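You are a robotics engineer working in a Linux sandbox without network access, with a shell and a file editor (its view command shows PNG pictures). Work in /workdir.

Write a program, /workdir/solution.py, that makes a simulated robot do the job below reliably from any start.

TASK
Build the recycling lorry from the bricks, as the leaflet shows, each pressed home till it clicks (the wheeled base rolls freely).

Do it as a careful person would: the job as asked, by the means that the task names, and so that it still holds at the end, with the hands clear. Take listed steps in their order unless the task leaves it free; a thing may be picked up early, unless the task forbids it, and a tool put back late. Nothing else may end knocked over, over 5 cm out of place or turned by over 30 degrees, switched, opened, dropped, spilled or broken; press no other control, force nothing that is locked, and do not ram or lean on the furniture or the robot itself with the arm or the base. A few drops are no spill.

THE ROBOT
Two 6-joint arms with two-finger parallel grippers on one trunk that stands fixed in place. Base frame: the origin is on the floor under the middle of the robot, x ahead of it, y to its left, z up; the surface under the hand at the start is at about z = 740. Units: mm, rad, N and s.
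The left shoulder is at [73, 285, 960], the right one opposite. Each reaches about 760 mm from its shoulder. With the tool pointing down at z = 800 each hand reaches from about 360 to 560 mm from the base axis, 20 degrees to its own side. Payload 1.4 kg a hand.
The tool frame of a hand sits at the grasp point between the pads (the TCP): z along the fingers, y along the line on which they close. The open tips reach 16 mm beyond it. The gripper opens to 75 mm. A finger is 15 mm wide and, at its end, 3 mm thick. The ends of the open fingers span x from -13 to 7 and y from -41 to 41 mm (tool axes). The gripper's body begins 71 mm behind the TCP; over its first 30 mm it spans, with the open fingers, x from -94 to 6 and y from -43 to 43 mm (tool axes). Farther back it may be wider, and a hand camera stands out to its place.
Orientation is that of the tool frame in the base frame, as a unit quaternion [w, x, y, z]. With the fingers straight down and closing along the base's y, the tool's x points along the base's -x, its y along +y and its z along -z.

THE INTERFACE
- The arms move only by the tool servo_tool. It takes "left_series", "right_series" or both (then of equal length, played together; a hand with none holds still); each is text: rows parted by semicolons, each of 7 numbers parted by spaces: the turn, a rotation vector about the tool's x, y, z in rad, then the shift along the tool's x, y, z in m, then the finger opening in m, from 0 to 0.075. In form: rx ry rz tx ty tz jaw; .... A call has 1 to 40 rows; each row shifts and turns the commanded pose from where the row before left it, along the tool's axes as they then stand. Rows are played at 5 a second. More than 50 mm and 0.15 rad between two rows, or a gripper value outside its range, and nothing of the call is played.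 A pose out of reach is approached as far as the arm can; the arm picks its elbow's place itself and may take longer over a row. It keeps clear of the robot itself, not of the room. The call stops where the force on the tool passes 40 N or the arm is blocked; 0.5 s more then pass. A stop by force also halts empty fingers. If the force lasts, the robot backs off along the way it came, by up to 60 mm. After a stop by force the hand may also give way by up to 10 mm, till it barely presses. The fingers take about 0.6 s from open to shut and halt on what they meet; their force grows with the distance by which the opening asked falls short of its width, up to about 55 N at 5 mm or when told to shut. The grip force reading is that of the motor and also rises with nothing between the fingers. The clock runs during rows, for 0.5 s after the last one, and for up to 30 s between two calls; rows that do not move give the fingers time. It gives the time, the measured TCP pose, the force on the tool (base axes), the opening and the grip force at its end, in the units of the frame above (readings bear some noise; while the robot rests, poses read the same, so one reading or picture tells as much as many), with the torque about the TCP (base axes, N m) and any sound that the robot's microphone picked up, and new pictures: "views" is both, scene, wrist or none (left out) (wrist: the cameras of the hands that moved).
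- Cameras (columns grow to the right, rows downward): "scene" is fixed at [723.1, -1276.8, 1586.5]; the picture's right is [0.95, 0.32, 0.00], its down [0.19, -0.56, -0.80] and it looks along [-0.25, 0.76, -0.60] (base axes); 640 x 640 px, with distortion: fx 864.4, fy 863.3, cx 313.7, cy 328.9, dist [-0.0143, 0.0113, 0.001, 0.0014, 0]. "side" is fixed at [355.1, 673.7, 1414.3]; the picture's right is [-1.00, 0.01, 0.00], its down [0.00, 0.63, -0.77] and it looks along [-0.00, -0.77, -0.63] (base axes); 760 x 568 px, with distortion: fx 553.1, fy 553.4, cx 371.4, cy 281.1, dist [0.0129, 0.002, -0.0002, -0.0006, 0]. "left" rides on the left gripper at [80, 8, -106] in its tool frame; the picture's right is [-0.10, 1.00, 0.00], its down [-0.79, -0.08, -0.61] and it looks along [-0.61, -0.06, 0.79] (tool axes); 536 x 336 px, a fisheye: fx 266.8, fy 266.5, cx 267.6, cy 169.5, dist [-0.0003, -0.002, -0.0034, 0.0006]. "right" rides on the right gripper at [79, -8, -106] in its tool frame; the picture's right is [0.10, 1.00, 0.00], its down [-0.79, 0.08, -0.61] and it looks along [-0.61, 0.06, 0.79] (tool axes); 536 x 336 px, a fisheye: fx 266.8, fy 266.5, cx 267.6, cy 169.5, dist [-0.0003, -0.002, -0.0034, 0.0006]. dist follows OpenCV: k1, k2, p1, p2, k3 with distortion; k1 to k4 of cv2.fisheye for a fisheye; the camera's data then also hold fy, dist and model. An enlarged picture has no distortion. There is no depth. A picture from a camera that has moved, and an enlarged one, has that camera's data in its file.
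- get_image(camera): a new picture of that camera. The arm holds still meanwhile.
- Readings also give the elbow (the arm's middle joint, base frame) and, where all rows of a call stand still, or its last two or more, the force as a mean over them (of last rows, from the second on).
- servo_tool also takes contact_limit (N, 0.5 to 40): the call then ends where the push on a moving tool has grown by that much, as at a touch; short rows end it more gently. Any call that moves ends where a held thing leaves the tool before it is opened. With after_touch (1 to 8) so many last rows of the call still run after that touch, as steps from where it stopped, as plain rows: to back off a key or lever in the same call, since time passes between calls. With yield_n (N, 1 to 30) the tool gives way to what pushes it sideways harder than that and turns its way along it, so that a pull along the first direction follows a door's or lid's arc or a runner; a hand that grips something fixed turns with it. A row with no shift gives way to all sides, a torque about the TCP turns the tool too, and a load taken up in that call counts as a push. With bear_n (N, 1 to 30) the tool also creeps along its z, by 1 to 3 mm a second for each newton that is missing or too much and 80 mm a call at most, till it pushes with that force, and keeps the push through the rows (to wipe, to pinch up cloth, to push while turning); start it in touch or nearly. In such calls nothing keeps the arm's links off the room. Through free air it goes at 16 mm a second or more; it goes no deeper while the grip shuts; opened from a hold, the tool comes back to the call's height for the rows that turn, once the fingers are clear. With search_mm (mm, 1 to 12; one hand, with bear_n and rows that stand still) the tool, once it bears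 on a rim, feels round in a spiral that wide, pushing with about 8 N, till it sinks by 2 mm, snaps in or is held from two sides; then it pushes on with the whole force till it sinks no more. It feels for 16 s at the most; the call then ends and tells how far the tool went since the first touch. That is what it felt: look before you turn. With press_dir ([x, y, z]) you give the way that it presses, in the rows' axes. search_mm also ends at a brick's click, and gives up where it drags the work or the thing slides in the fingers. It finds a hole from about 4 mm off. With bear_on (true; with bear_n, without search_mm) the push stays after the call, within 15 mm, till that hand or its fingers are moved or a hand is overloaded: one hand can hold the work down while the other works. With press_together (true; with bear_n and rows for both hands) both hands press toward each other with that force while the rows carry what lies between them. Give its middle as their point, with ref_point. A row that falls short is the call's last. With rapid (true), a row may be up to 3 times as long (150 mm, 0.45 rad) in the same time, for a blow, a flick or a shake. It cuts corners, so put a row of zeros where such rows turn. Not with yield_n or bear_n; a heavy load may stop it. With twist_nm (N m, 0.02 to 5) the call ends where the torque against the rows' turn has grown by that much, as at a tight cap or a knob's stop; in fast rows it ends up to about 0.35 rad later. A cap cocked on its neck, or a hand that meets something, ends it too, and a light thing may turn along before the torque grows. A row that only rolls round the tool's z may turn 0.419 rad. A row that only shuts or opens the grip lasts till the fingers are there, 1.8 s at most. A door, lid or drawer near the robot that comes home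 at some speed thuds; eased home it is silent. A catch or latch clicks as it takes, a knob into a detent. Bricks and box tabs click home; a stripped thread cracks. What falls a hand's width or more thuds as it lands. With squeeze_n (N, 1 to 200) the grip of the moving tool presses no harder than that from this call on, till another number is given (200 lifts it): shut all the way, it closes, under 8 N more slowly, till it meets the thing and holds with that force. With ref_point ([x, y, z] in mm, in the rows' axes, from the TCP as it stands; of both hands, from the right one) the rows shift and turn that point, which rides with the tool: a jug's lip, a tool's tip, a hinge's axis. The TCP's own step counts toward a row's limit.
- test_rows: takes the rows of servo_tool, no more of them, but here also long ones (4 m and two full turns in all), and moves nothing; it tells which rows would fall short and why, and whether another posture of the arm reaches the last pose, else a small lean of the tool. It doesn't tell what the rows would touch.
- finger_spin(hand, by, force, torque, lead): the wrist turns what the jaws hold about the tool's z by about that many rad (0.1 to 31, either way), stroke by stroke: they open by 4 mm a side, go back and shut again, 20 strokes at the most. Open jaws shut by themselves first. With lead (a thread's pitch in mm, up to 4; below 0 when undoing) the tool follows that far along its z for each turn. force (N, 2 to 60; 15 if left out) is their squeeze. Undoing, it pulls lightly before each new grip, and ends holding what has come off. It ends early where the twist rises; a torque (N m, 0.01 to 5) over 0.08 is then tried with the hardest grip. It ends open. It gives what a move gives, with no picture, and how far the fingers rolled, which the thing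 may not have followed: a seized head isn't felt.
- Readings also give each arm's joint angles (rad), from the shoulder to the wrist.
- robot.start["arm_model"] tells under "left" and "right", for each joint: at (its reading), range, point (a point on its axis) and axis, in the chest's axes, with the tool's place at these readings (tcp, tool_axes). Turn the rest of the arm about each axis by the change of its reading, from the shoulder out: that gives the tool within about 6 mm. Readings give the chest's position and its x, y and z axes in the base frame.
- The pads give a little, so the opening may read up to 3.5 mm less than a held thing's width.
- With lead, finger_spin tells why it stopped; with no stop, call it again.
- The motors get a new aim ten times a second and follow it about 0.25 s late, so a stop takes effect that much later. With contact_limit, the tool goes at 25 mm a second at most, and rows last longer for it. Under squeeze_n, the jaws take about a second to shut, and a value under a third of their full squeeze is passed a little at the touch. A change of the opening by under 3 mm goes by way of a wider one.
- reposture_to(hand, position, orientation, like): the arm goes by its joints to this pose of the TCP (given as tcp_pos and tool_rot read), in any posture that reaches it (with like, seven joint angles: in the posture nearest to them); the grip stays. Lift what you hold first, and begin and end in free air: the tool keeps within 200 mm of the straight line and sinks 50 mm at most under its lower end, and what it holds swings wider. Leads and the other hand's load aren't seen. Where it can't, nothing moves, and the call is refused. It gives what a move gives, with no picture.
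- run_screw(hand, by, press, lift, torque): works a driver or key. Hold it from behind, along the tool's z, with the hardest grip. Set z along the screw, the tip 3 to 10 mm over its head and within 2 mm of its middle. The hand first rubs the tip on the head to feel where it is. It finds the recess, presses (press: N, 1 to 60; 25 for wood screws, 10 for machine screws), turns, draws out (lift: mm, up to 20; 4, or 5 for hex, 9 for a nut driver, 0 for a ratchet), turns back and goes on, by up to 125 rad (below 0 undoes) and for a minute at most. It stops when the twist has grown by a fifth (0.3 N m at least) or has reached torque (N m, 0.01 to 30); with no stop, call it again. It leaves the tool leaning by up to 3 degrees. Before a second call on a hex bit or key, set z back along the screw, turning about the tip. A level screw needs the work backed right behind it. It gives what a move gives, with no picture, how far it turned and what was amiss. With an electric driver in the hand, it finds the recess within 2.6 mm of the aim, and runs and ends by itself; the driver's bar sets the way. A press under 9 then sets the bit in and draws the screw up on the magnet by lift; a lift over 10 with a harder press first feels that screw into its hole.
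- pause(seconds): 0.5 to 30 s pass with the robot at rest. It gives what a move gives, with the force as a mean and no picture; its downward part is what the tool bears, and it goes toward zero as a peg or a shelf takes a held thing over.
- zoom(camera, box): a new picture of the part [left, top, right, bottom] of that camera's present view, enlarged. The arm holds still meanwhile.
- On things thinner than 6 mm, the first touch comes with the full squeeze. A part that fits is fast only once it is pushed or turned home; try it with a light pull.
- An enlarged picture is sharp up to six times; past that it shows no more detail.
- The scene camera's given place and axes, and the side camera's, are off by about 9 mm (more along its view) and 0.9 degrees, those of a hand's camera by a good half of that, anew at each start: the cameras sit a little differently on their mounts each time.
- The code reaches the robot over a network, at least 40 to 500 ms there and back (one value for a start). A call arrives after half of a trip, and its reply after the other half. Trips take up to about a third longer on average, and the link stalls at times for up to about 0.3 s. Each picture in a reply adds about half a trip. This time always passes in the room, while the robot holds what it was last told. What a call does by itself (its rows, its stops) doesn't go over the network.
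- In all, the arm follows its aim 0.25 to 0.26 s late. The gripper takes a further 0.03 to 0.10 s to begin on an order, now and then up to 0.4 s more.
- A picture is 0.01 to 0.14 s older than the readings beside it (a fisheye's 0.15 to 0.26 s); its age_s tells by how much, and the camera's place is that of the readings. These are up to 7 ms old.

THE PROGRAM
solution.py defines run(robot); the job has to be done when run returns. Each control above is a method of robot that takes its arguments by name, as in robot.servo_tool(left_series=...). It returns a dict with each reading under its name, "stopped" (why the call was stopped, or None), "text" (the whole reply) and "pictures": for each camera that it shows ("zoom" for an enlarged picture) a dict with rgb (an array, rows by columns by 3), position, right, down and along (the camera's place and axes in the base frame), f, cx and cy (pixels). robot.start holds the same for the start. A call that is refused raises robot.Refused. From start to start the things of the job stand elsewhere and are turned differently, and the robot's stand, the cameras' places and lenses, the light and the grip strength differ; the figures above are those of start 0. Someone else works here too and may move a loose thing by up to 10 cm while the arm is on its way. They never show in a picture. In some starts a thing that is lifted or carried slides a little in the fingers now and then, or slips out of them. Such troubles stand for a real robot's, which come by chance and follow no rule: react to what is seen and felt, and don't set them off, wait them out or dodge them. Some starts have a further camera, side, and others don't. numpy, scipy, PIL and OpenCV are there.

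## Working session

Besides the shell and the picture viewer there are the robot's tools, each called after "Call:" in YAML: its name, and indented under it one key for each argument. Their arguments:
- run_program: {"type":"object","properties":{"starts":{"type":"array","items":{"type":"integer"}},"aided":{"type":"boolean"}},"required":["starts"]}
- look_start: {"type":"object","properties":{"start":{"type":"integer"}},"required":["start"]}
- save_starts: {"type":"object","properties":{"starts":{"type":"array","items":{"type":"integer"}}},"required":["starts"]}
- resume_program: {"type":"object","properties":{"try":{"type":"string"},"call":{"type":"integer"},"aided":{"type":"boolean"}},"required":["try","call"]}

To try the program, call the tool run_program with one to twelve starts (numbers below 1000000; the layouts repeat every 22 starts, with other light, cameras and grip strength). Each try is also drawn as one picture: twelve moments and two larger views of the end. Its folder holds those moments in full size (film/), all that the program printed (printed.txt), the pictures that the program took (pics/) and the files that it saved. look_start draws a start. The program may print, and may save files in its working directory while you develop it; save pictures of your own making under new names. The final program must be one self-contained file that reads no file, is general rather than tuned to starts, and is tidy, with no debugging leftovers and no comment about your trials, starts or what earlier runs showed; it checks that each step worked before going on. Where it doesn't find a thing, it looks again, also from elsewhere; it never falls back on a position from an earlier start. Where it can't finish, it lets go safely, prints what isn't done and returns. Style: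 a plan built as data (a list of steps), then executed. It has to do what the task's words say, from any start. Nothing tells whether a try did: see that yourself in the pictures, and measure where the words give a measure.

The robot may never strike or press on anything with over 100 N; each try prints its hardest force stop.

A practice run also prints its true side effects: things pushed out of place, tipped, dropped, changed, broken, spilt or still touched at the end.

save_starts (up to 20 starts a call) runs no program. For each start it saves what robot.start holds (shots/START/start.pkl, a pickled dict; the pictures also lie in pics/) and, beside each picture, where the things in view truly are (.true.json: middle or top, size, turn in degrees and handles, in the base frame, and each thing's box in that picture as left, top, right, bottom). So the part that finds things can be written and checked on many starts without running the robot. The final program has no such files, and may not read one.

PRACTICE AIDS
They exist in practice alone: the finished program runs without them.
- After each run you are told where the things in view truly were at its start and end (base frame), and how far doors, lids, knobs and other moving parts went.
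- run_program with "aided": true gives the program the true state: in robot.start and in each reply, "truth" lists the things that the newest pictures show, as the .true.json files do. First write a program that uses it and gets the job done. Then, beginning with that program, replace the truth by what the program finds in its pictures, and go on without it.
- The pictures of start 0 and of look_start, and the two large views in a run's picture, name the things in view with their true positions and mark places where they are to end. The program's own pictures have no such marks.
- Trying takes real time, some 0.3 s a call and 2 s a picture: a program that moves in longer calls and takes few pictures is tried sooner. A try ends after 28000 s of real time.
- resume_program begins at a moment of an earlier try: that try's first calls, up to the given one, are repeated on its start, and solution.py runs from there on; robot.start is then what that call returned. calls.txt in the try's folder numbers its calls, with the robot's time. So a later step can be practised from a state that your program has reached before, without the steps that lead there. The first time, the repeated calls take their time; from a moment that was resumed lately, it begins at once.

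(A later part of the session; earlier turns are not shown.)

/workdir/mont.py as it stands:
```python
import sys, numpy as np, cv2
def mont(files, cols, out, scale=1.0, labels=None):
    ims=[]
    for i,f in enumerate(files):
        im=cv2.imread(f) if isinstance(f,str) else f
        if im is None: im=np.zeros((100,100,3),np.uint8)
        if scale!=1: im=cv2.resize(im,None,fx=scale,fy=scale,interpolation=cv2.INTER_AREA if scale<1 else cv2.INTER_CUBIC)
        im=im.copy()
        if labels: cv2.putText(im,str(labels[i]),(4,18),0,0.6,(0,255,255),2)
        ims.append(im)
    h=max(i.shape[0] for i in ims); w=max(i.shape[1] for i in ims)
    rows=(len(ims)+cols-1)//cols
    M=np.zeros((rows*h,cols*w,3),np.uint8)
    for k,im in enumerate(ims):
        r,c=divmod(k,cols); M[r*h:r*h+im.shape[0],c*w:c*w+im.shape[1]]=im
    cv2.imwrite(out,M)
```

View /workdir/v/a.png

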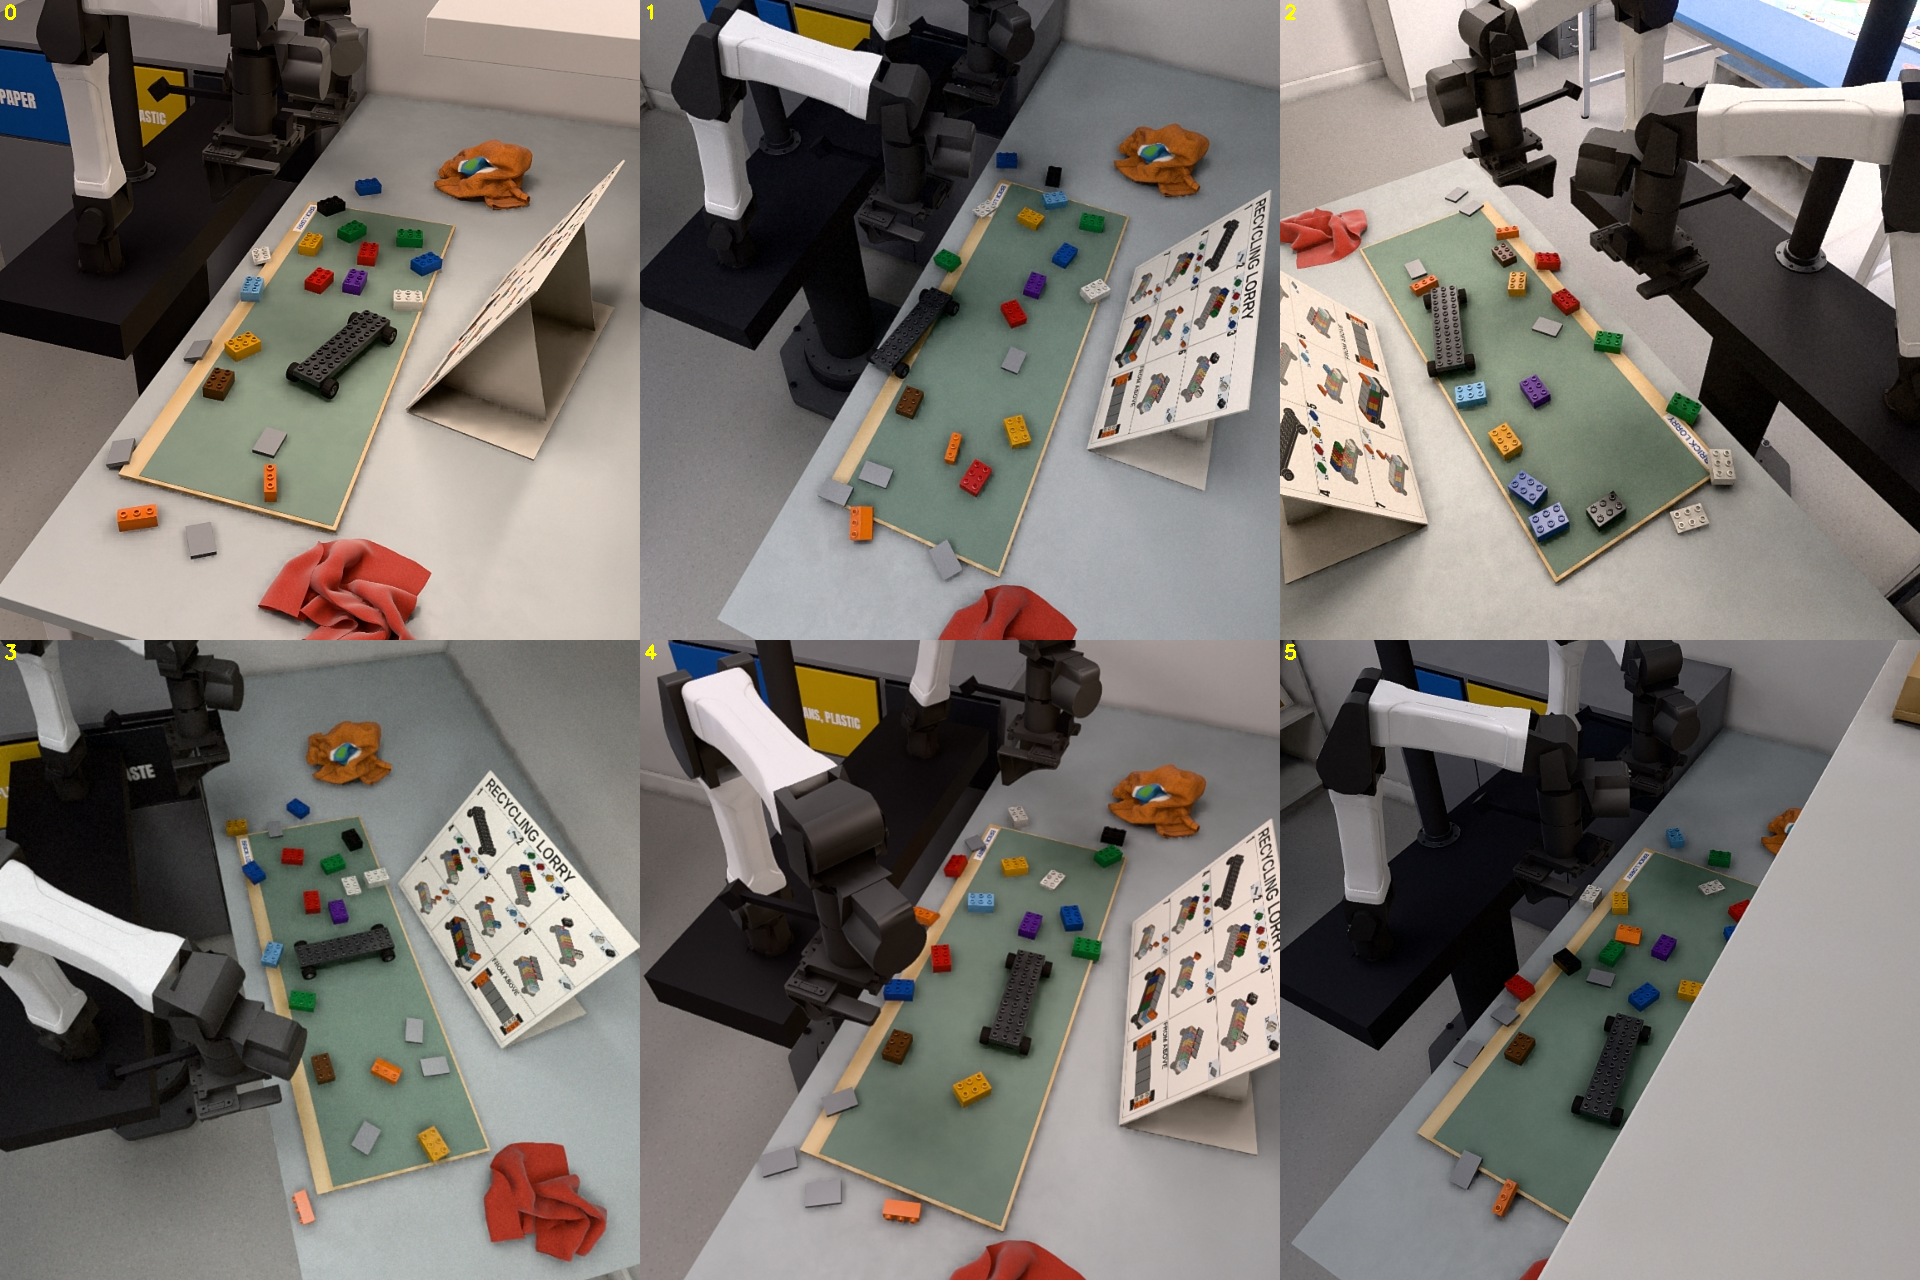

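View /workdir/v/b.png

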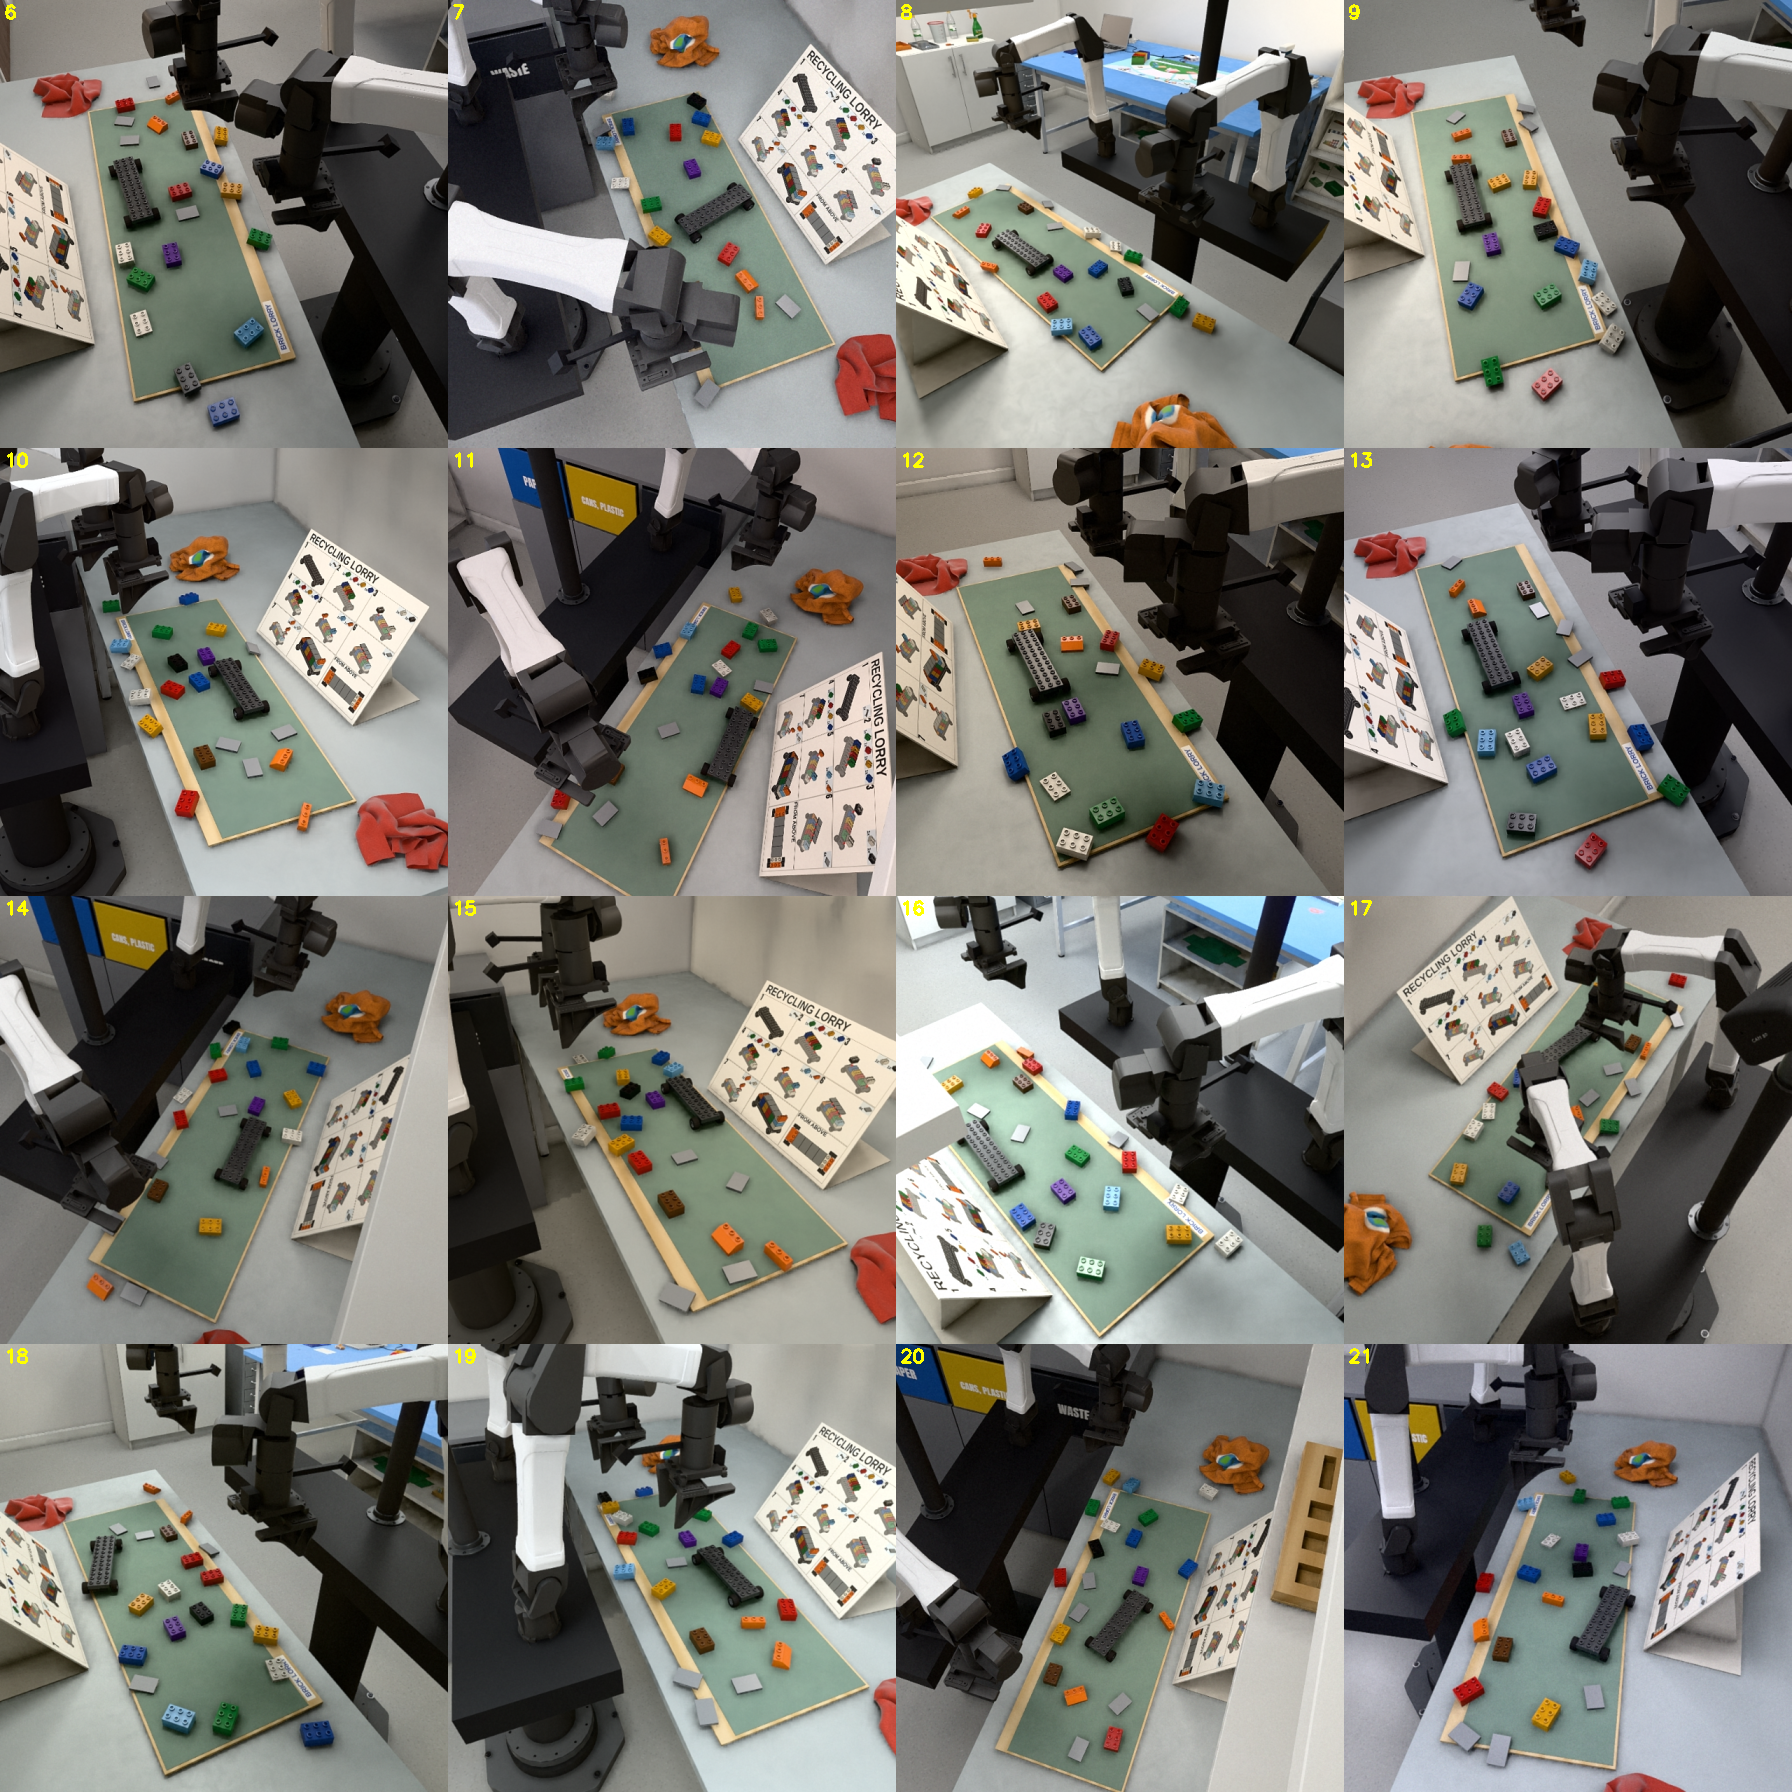

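```bash
cd /workdir; cat > solution.py <<'EOF'
import numpy as np, cv2, time, os, sys
def run(robot):
    print(sys.version, os.getcwd(), os.cpu_count())
    print([m for m in dir(robot) if not m.startswith('_')])
    print(robot.start.keys())
    for t in robot.start.get('truth', []): print(t)
    t=time.time()
    r=robot.zoom(camera='scene', box=[390,120,640,420])
    print(r['text'], {k:(v if k!='rgb' else v.shape) for k,v in r['pictures']['zoom'].items()}, time.time()-t)
    for box in ([430,130,540,240],[470,170,580,280],[530,230,640,340],[400,180,510,290],[440,240,550,350],[460,300,570,410]):
        r=robot.zoom(camera='scene', box=box)
    t=time.time()
    r=robot.zoom(camera='right', box=[200,50,340,190])
    print(r['text'], {k:(v if k!='rgb' else v.shape) for k,v in r['pictures']['zoom'].items()}, time.time()-t)
    r=robot.zoom(camera='right', box=[0,0,536,336])
    print(r['text'], {k:(v if k!='rgb' else v.shape) for k,v in r['pictures']['zoom'].items()}, time.time()-t)
    r=robot.zoom(camera='right', box=[400,50,500,110])
    print(r['text'], {k:(v if k!='rgb' else v.shape) for k,v in r['pictures']['zoom'].items()}, time.time()-t)
EOF
```

```text
(no output)
```

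Call:
run_program:
  starts: [3]
  aided: true

```text
start 3: the program ran to its end; ended at 1 s after 10 calls; force stops 0; side effects: none; picture: runs/003_start3/film.png
truly, at the start (base frame, mm): dark grey wheeled base middle [545.0, -173.0, 767.0], turned 1.0 degrees; blue two-by-three brick middle [406.0, 72.0, 760.0], turned 112.0 degrees; yellow two-by-three brick middle [590.0, -570.0, 761.0], turned 104.0 degrees; red two-by-three brick middle [511.0, -36.0, 761.0], turned 83.0 degrees; green two-by-three brick middle [581.0, 56.0, 761.0], turned -168.0 degrees; black two-by-three brick middle [642.0, 117.0, 761.0], turned 100.0 degrees; white two-by-three brick middle [663.0, -4.0, 761.0], turned 3.0 degrees; blue two-by-three brick middle [546.0, 252.0, 752.0], turned -56.0 degrees; yellow two-by-three brick middle [392.0, 223.0, 752.0], turned 174.0 degrees; red two-by-three brick middle [499.0, 98.0, 761.0], turned 162.0 degrees; green two-by-three brick middle [439.0, -261.0, 761.0], turned -22.0 degrees; orange two-by-three sloped brick middle [554.0, -429.0, 761.0], turned 48.0 degrees; light blue two-by-three brick middle [404.0, -146.0, 760.0], turned -119.0 degrees; grey two-by-three building tile middle [486.0, -533.0, 752.0], turned -134.0 degrees; grey two-by-three building tile middle [641.0, -440.0, 752.0], turned -5.0 degrees; grey two-by-three building tile middle [628.0, -365.0, 752.0], turned -111.0 degrees
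truly, at the end (base frame, mm): dark grey wheeled base middle [545.0, -173.0, 767.0], turned 1.0 degrees; blue two-by-three brick middle [406.0, 72.0, 760.0], turned 112.0 degrees; yellow two-by-three brick middle [590.0, -570.0, 761.0], turned 104.0 degrees; red two-by-three brick middle [511.0, -36.0, 761.0], turned 83.0 degrees; green two-by-three brick middle [581.0, 56.0, 761.0], turned -168.0 degrees; black two-by-three brick middle [642.0, 117.0, 761.0], turned 100.0 degrees; white two-by-three brick middle [663.0, -4.0, 761.0], turned 3.0 degrees; blue two-by-three brick middle [546.0, 252.0, 752.0], turned -56.0 degrees; yellow two-by-three brick middle [392.0, 223.0, 752.0], turned 174.0 degrees; red two-by-three brick middle [499.0, 98.0, 761.0], turned 162.0 degrees; green two-by-three brick middle [439.0, -261.0, 761.0], turned -22.0 degrees; orange two-by-three sloped brick middle [554.0, -429.0, 761.0], turned 48.0 degrees; light blue two-by-three brick middle [404.0, -146.0, 760.0], turned -119.0 degrees; grey two-by-three building tile middle [486.0, -533.0, 752.0], turned -134.0 degrees; grey two-by-three building tile middle [641.0, -440.0, 752.0], turned -5.0 degrees; grey two-by-three building tile middle [628.0, -365.0, 752.0], turned -111.0 degrees
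', 'centre': [392.0, 223.0, 752.0], 'size': [48.0, 32.0, 23.0], 'yaw': 174.0, 'tilt': 0, 'foot_top_z': [740.0, 763.0]}
{'name': 'red two-by-three brick', 'centre': [499.0, 98.0, 761.0], 'size': [48.0, 32.0, 23.0], 'yaw': 162.0, 'tilt': 0, 'foot_top_z': [749.0, 772.0]}
{'name': 'green two-by-three brick', 'centre': [439.0, -261.0, 761.0], 'size': [48.0, 32.0, 23.0], 'yaw': -22.0, 'tilt': 0, 'foot_top_z': [749.0, 772.0]}
{'name': 'orange two-by-three sloped brick', 'centre': [554.0, -429.0, 761.0], 'size': [32.0, 48.0, 23.0], 'yaw': 48.0, 'tilt': 0, 'foot_top_z': [749.0, 772.0]}
{'name': 'light blue two-by-three brick', 'centre': [404.0, -146.0, 760.0], 'size': [48.0, 32.0, 23.0], 'yaw': -119.0, 'tilt': 2, 'foot_top_z': [748.0, 773.0]}
{'name': 'grey two-by-three building tile', 'centre': [486.0, -533.0, 752.0], 'size': [48.0, 32.0, 6.0], 'yaw': -134.0, 'tilt': 0, 'foot_top_z': [749.0, 755.0]}
{'name': 'grey two-by-three building tile', 'centre': [641.0, -440.0, 752.0], 'size': [48.0, 32.0, 6.0], 'yaw': -5.0, 'tilt': 0, 'foot_top_z': [749.0, 755.0]}
{'name': 'grey two-by-three building tile', 'centre': [628.0, -365.0, 752.0], 'size': [48.0, 32.0, 6.0], 'yaw': -111.0, 'tilt': 0, 'foot_top_z': [749.0, 755.0]}
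2.12 times; it has an f, cx and cy of its own {'position': array([ 346.3, -728.1, 1687.3]), 'right': array([ 0.9738, -0.2272,  0.    ]), 'down': array([-0.1955, -0.8379, -0.5096]), 'along': array([ 0.1158,  0.4963, -0.8604]), 'f': 1168.1, 'cx': -68.3, 'cy': 446.2, 'age_s': 0.05, 'rgb': (640, 640, 3)} 1.383387565612793
3.48 times; it has an f, cx and cy of its own {'position': array([ 184. , -472.4, 1092.7]), 'right': array([-0.0914,  0.9957, -0.019 ]), 'down': array([0.7874, 0.0839, 0.6106]), 'along': array([ 0.6095,  0.0408, -0.7917]), 'f': 927.4, 'cx': 258.0, 'cy': 460.5, 'age_s': 0.247, 'rgb': (536, 536, 3)} 0.7711091041564941
0.47 times; it has an f, cx and cy of its own {'position': array([ 184. , -472.4, 1092.7]), 'right': array([-0.0914,  0.9957, -0.019 ]), 'down': array([0.7874, 0.0839, 0.6106]), 'along': array([ 0.6095,  0.0408, -0.7917]), 'f': 125.0, 'cx': 267.8, 'cy': 267.8, 'age_s': 0.247, 'rgb': (536, 536, 3)} 1.5769553184509277
2.55 times; it has an f, cx and cy of its own {'position': array([ 184. , -472.4, 1092.7]), 'right': array([-0.0914,  0.9957, -0.019 ]), 'down': array([0.7874, 0.0839, 0.6106]), 'along': array([ 0.6095,  0.0408, -0.7917]), 'f': 681.5, 'cx': -376.3, 'cy': 587.1, 'age_s': 0.248, 'rgb': (536, 536, 3)} 2.4308464527130127
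```

```bash
cd /workdir; ls -R runs/003_start3 | head -70; head -c 1200 runs/003_start3/printed.txt; cat runs/003_start3/calls.txt; python3 -c "
from mont import *
import glob
f=sorted(glob.glob('runs/003_start3/pics/*zoom*.png'));print(f)
mont(f[:6],3,'v/a.png')
mont(f[6:],2,'v/b.png')
"
```

```text
runs/003_start3:
calls.txt
film
film.png
pics
printed.txt
solution.py

runs/003_start3/film:
00_0s.png
01_0s.png
02_0s.png
03_0s.png
04_0s.png
05_0s.png
06_1s.png
07_1s.png
08_1s.png
09_1s.png
10_1s.png
11_1s.png

runs/003_start3/pics:
000_left.json
000_left.png
000_right.json
000_right.png
000_scene.json
000_scene.png
000_side.json
000_side.png
001_zoom.json
001_zoom.png
002_zoom.json
002_zoom.png
003_zoom.json
003_zoom.png
004_zoom.json
004_zoom.png
005_zoom.json
005_zoom.png
006_zoom.json
006_zoom.png
007_zoom.json
007_zoom.png
008_zoom.json
008_zoom.png
009_zoom.json
009_zoom.png
010_zoom.json
010_zoom.png
3.13.15 (main, Aug  5 2026, 12:25:43) [GCC 15.3.0] /workdir/runs/003_start3 2
['Refused', 'start']
dict_keys(['stopped', 'text', 'clock', 'left_tcp_pos', 'left_tool_rot', 'left_contact_force', 'left_torque', 'left_opening', 'left_finger_force', 'left_joint angles', 'left_elbow', 'right_tcp_pos', 'right_tool_rot', 'right_contact_force', 'right_torque', 'right_opening', 'right_finger_force', 'right_joint angles', 'right_elbow', 'chest position', 'chest axes', 'truth', 'pictures', 'arm_model'])
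{'name': 'dark grey wheeled base', 'centre': [545.0, -173.0, 767.0], 'size': [192.0, 74.0, 36.0], 'yaw': 1.0, 'tilt': 0, 'foot_top_z': [749.0, 785.0]}
{'name': 'blue two-by-three brick', 'centre': [406.0, 72.0, 760.0], 'size': [48.0, 32.0, 23.0], 'yaw': 112.0, 'tilt': 2, 'foot_top_z': [748.0, 773.0]}
{'name': 'yellow two-by-three brick', 'centre': [590.0, -570.0, 761.0], 'size': [48.0, 32.0, 23.0], 'yaw': 104.0, 'tilt': 0, 'foot_top_z': [749.0, 772.0]}
{'name': 'red two-by-three brick', 'centre': [511.0, -36.0, 761.0], 'size': [48.0, 32.0, 23.0], 'yaw': 83.0, 'tilt': 0, 'foot_top_z': [749.0, 772.0]}
{'name': 'green two-by-three brick', 'centre': [581.0, 56.0, 761.0], 'size': [48.0, 32.0, 23.0],1 0.1 s zoom
2 0.2 s zoom
3 0.3 s zoom
4 0.4 s zoom
5 0.6 s zoom
6 0.6 s zoom
7 0.8 s zoom
8 0.9 s zoom
9 1.0 s zoom
10 1.1 s zoom
['runs/003_start3/pics/001_zoom.png', 'runs/003_start3/pics/002_zoom.png', 'runs/003_start3/pics/003_zoom.png', 'runs/003_start3/pics/004_zoom.png', 'runs/003_start3/pics/005_zoom.png', 'runs/003_start3/pics/006_zoom.png', 'runs/003_start3/pics/007_zoom.png', 'runs/003_start3/pics/008_zoom.png', 'runs/003_start3/pics/009_zoom.png', 'runs/003_start3/pics/010_zoom.png']
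```

View /workdir/v/a.png

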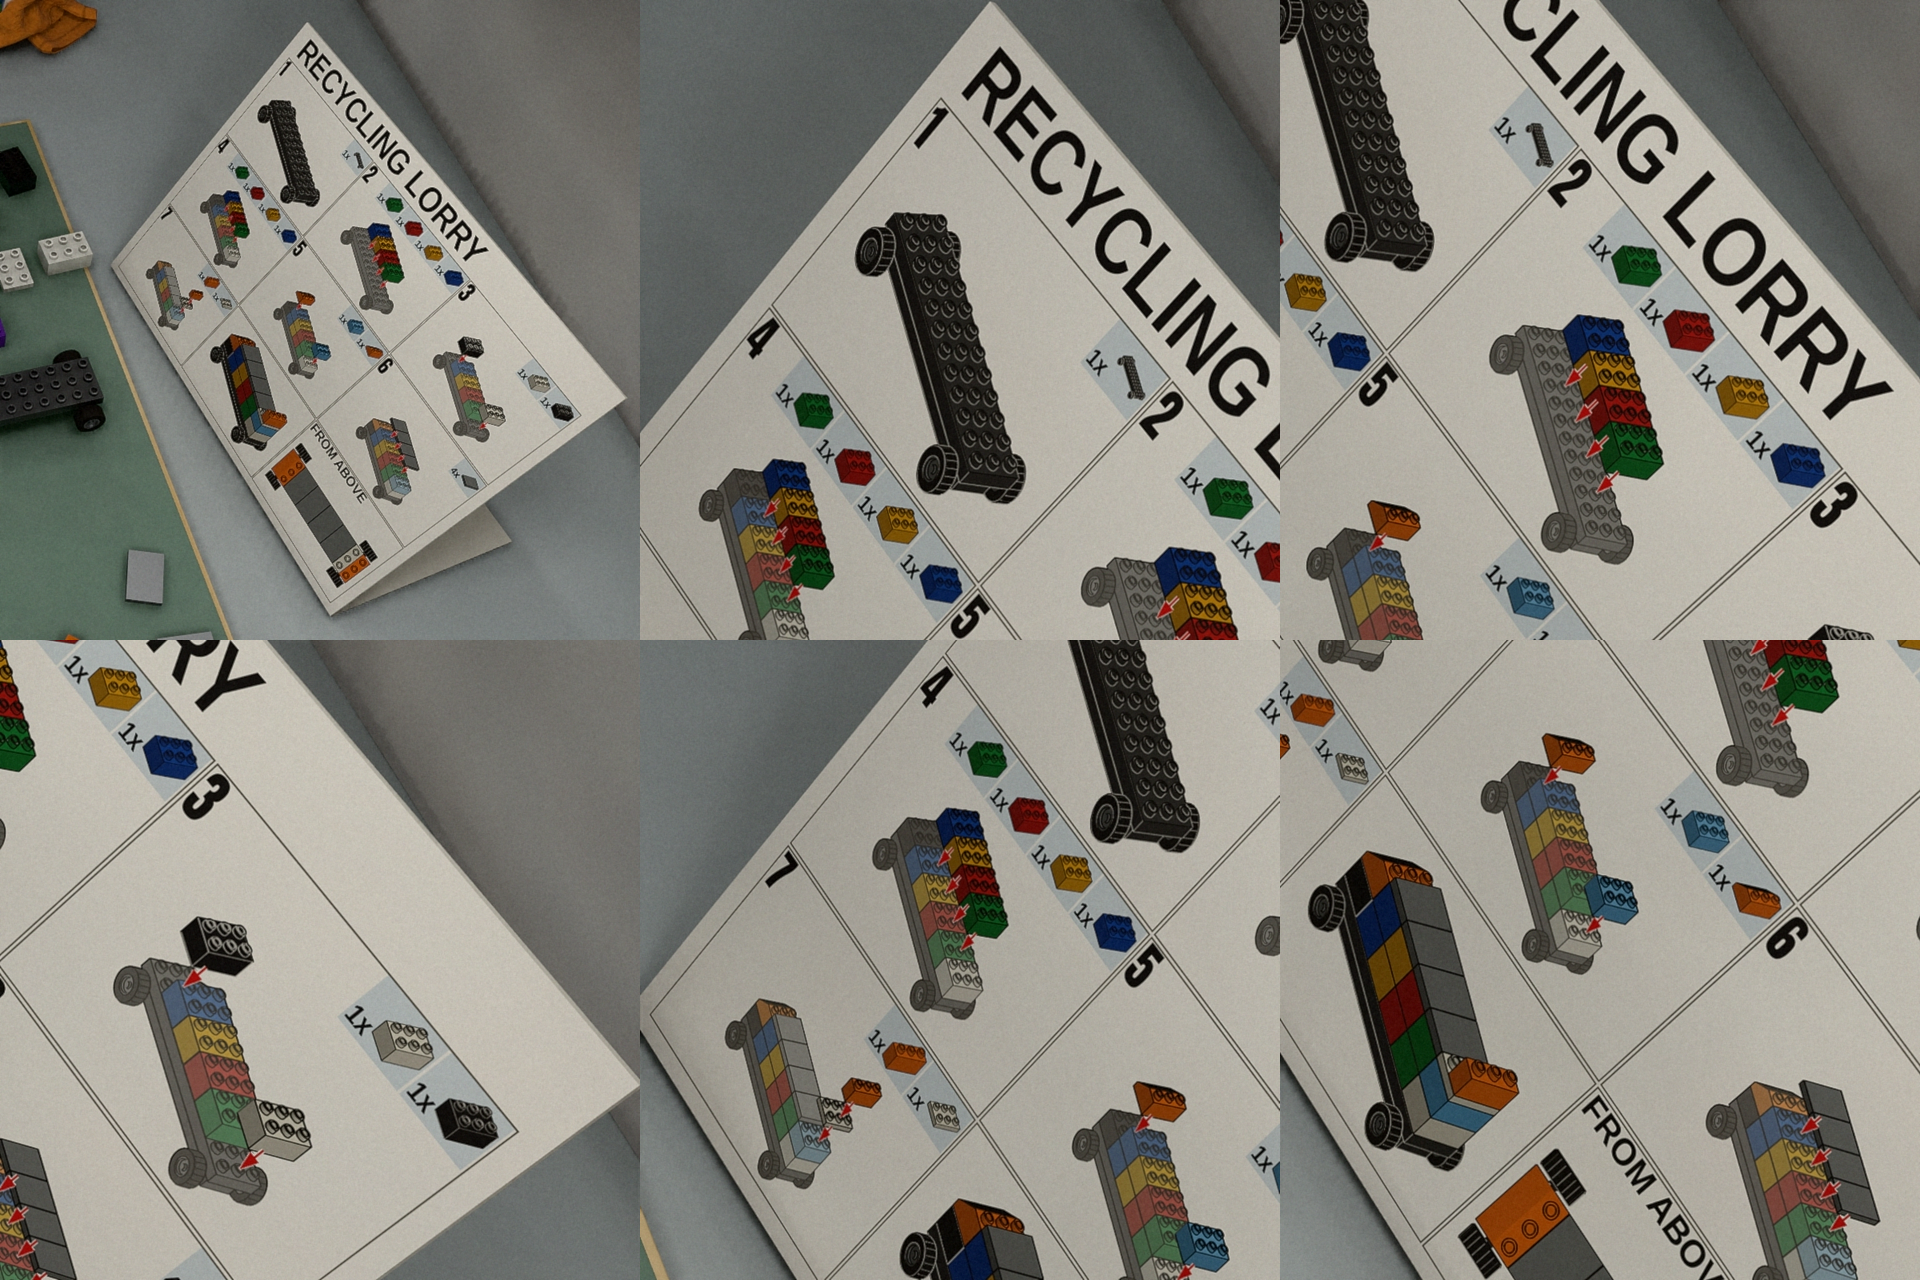

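View /workdir/v/b.png

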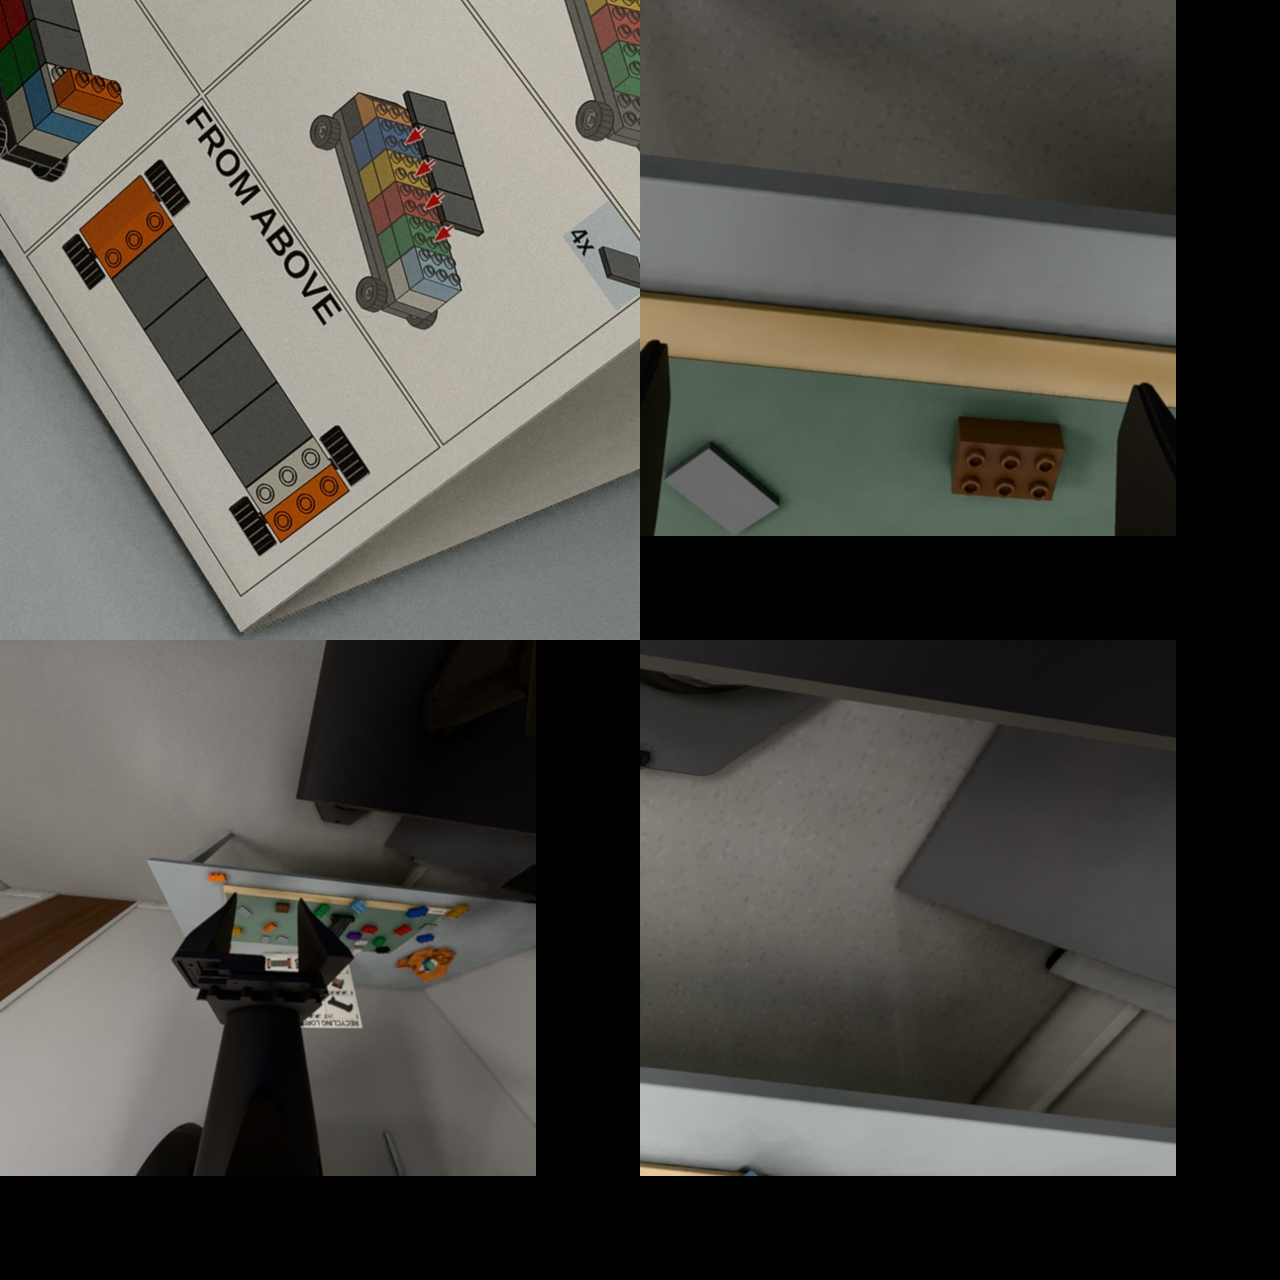

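```bash
cd /workdir
cat > base.py <<'EOF'
import numpy as np, cv2, time, pickle
from scipy.spatial.transform import Rotation as Rot
np.set_printoptions(precision=2, suppress=True, linewidth=200)
def pose(R=None,p=(0,0,0)):
    T=np.eye(4); T[:3,3]=p
    if R is not None: T[:3,:3]=R
    return T
def inv(T):
    return pose(T[:3,:3].T,-T[:3,:3].T@T[:3,3])
def rot(v): return cv2.Rodrigues(np.asarray(v,float))[0]
def rotvec(R): return Rot.from_matrix(R).as_rotvec()
def tcp(r,h):
    q=r[h+'_tool_rot']; return pose(Rot.from_quat([q[1],q[2],q[3],q[0]]).as_matrix(), r[h+'_tcp_pos'])
DOWN=np.diag([-1.,1,-1])
def down(p,yaw=0,lean=0): return pose(rot([0,0,np.radians(yaw)])@rot([0,-np.radians(lean),0])@DOWN,p)
def rows(A,B,jaw,step=25,turn=0.1):
    w=rotvec(A[:3,:3].T@B[:3,:3]); d=B[:3,3]-A[:3,3]
    n=int(max(1,np.ceil(np.linalg.norm(d)/step),np.ceil(np.linalg.norm(w)/turn)))
    out=[];R=A[:3,:3]
    for i in range(n):
        out.append([*(w/n),*(R.T@d/n/1000),jaw/1000]); R=R@rot(w/n)
    return out
def txt(rs): return ';'.join(' '.join('%.6f'%x for x in r) for r in rs)
def err(A,B): return np.r_[B[:3,3]-A[:3,3], np.degrees(rotvec(B[:3,:3]@A[:3,:3].T))]
EOF
cat base.py > solution.py; cat >> solution.py <<'EOF'
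def run(robot):
    r=robot.start; h='right'; cmd=tcp(r,h); log=[]
    def go(B,jaw=75,extra=0,**k):
        nonlocal cmd,r
        t=time.time()
        rs=rows(cmd,B,jaw)+[[0]*6+[jaw/1000]]*extra
        r=robot.servo_tool(right_series=txt(rs),**k); cmd=B
        print(len(rs),'cmd',B[:3,3],'err',err(B,tcp(r,h)),'F',r[h+'_contact_force'],r['stopped'],'t',r['clock'],round(time.time()-t,2))
        log.append((B,{a:b for a,b in r.items() if a!='pictures'}))
        return r
    go(cmd); go(cmd); go(cmd)
    print(r['text'])
    go(down([400,-280,900]))
    go(cmd); go(cmd)
    for ax in range(3):
        for s in [1]*6+[-1]*8+[1]*2:
            B=cmd.copy(); B[ax,3]+=s; go(B)
        print()
    print(robot.test_rows(right_series='0 0 0 -0.3 0 0 0.075')['text'])
    go(down([294,-305,830],-34),views='wrist')
    robot.zoom(camera='right',box=[188,70,348,230])
    go(down([294,-305,830],-34),jaw=48,extra=5,views='wrist')
    robot.zoom(camera='right',box=[188,70,348,230])
    go(down([294,-305,830],-34),jaw=0,extra=5,views='wrist')
    robot.zoom(camera='right',box=[188,70,348,230])
    go(down([448,-276,850],72),jaw=75,views='both')
    robot.zoom(camera='right',box=[188,30,348,190])
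    pickle.dump(log,open('log.pkl','wb'))
EOF
python3 - <<'EOF'
import sys; sys.path.insert(0,'/workdir')
from mont import *
import json
# leaflet crops from side views
ims=[]
for s in range(22):
    im=cv2.imread(f'/workdir/shots/{s}/pics/000_side.png'); ims.append(im)
mont(ims,6,'/workdir/v/a.png',0.42,list(range(22)))
EOF
```

```text
(no output)
```

Call:
run_program:
  starts: [0]
  aided: true

```text
start 0: the program ran to its end; ended at 52 s after 63 calls; force stops 0; side effects: none; picture: runs/004_start0/film.png
truly, at the start (base frame, mm): dark grey wheeled base middle [448.0, -276.0, 767.0], turned -108.0 degrees; blue two-by-three brick middle [333.0, 296.0, 752.0], turned 35.0 degrees; yellow two-by-three brick middle [294.0, -305.0, 761.0], turned -124.0 degrees; red two-by-three brick middle [349.0, -89.0, 761.0], turned 79.0 degrees; green two-by-three brick middle [356.0, 92.0, 761.0], turned -116.0 degrees; black two-by-three brick middle [289.0, 175.0, 761.0], turned 54.0 degrees; white two-by-three brick middle [508.0, -99.0, 761.0], turned 15.0 degrees; blue two-by-three brick middle [513.0, 25.0, 761.0], turned 54.0 degrees; yellow two-by-three brick middle [297.0, 21.0, 761.0], turned -91.0 degrees; red two-by-three brick middle [406.0, 23.0, 761.0], turned 96.0 degrees; green two-by-three brick middle [465.0, 102.0, 761.0], turned -166.0 degrees; orange two-by-three sloped brick middle [293.0, -656.0, 752.0], turned 120.0 degrees; light blue two-by-three brick middle [250.0, -151.0, 760.0], turned -80.0 degrees; grey two-by-three building tile middle [383.0, -663.0, 743.0], turned -58.0 degrees; grey two-by-three building tile middle [406.0, -485.0, 752.0], turned 87.0 degrees; grey two-by-three building tile middle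 [220.0, -564.0, 748.0], turned 108.0 degrees
truly, at the end (base frame, mm): dark grey wheeled base middle [448.0, -276.0, 767.0], turned -108.0 degrees; blue two-by-three brick middle [333.0, 296.0, 752.0], turned 35.0 degrees; yellow two-by-three brick middle [294.0, -305.0, 761.0], turned -124.0 degrees; red two-by-three brick middle [349.0, -89.0, 761.0], turned 79.0 degrees; green two-by-three brick middle [356.0, 92.0, 761.0], turned -116.0 degrees; black two-by-three brick middle [289.0, 175.0, 761.0], turned 54.0 degrees; white two-by-three brick middle [508.0, -99.0, 761.0], turned 15.0 degrees; blue two-by-three brick middle [513.0, 25.0, 761.0], turned 54.0 degrees; yellow two-by-three brick middle [297.0, 21.0, 761.0], turned -91.0 degrees; red two-by-three brick middle [406.0, 23.0, 761.0], turned 96.0 degrees; green two-by-three brick middle [465.0, 102.0, 761.0], turned -166.0 degrees; orange two-by-three sloped brick middle [293.0, -656.0, 752.0], turned 120.0 degrees; light blue two-by-three brick middle [250.0, -151.0, 760.0], turned -80.0 degrees; grey two-by-three building tile middle [383.0, -663.0, 743.0], turned -58.0 degrees; grey two-by-three building tile middle [406.0, -485.0, 752.0], turned 87.0 degrees; grey two-by-three building tile middle [220.0, -564.0, 748.0], turned 108.0 degrees
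7 -0.23] F [0.1, -0.5, -0.3] None t 28.2 0.48
1 cmd [ 400. -281.  900.] err [-0.9   2.4  -2.2   0.23  0.57 -0.23] F [1.1, 0.3, -0.5] None t 28.9 0.49
1 cmd [ 400. -280.  900.] err [-1.    1.3  -2.3   0.23  0.57 -0.23] F [0.0, 0.2, -0.8] None t 29.7 0.5

1 cmd [ 400. -280.  901.] err [-0.9   1.2  -3.    0.23  0.57 -0.23] F [3.0, 0.4, 0.1] None t 30.5 0.47
1 cmd [ 400. -280.  902.] err [-1.2   1.2  -4.    0.23  0.69 -0.23] F [-0.5, 0.0, -1.2] None t 31.2 0.63
1 cmd [ 400. -280.  903.] err [-1.3   1.2  -4.8   0.23  0.69 -0.23] F [-0.3, 0.2, -1.3] None t 31.9 1.15
1 cmd [ 400. -280.  904.] err [-1.5   1.2  -5.3   0.23  0.8  -0.23] F [-0.1, 0.1, -0.8] None t 32.7 0.53
1 cmd [ 400. -280.  905.] err [-1.5   1.2  -6.3   0.23  0.8  -0.23] F [-0.9, 0.2, -1.6] None t 33.4 0.46
1 cmd [ 400. -280.  906.] err [-2.    1.2  -6.9   0.23  0.92 -0.23] F [-0.8, 0.2, -1.3] None t 34.2 0.47
1 cmd [ 400. -280.  905.] err [-1.9   1.2  -5.8   0.23  0.92 -0.23] F [0.1, -0.2, -1.7] None t 34.9 0.49
1 cmd [ 400. -280.  904.] err [-1.6   1.2  -5.    0.23  0.8  -0.23] F [0.1, 0.2, -1.3] None t 35.7 0.64
1 cmd [ 400. -280.  903.] err [-1.3   1.3  -4.1   0.23  0.8  -0.23] F [-0.2, 1.0, -0.3] None t 36.4 0.69
1 cmd [ 400. -280.  902.] err [-1.4   1.2  -3.1   0.23  0.8  -0.23] F [1.2, 0.0, -0.2] None t 37.1 1.18
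1 cmd [ 400. -280.  901.] err [-1.2   1.3  -2.2   0.23  0.69 -0.23] F [-0.2, -0.6, -0.2] None t 37.9 0.48
1 cmd [ 400. -280.  900.] err [-1.    1.   -1.4   0.23  0.57 -0.23] F [-0.4, -0.3, -0.3] None t 38.6 0.47
1 cmd [ 400. -280.  899.] err [-0.1   1.1  -0.6   0.23  0.34 -0.23] F [1.0, 0.2, 1.1] None t 39.4 0.66
1 cmd [ 400. -280.  898.] err [ 0.2   1.5  -0.1   0.23  0.34 -0.11] F [2.2, -0.2, 0.7] None t 40.1 0.5
1 cmd [ 400. -280.  899.] err [-0.2   1.5  -1.    0.23  0.34 -0.11] F [2.1, 0.6, 0.0] None t 40.9 0.48
1 cmd [ 400. -280.  900.] err [-0.2   1.9  -1.9   0.23  0.34 -0.11] F [3.1, 0.6, -0.1] None t 41.6 0.51

right hand would fall short: row 1 (row 1: joint 4 at its end (1 is at the shoulder); short by 185.0 mm and 0.0 rad; no clear posture reaches the last pose from here)
6 cmd [ 294. -305.  830.] err [1.1  2.7  0.2  0.06 0.58 0.65] F [3.3, 1.0, -0.2] None t 43.4 1.97
6 cmd [ 294. -305.  830.] err [0.8  3.   0.1  0.09 0.69 0.28] F [2.7, 1.2, -0.8] None t 45.4 1.93
6 cmd [ 294. -305.  830.] err [-0.3   2.6   0.2   0.02  0.83  0.28] F [2.7, 0.3, -0.4] None t 47.5 1.93
19 cmd [ 448. -276.  850.] err [-0.6  -2.6   3.6   0.11 -0.35 -0.96] F [-5.2, -1.8, -0.1] None t 51.9 4.42
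```

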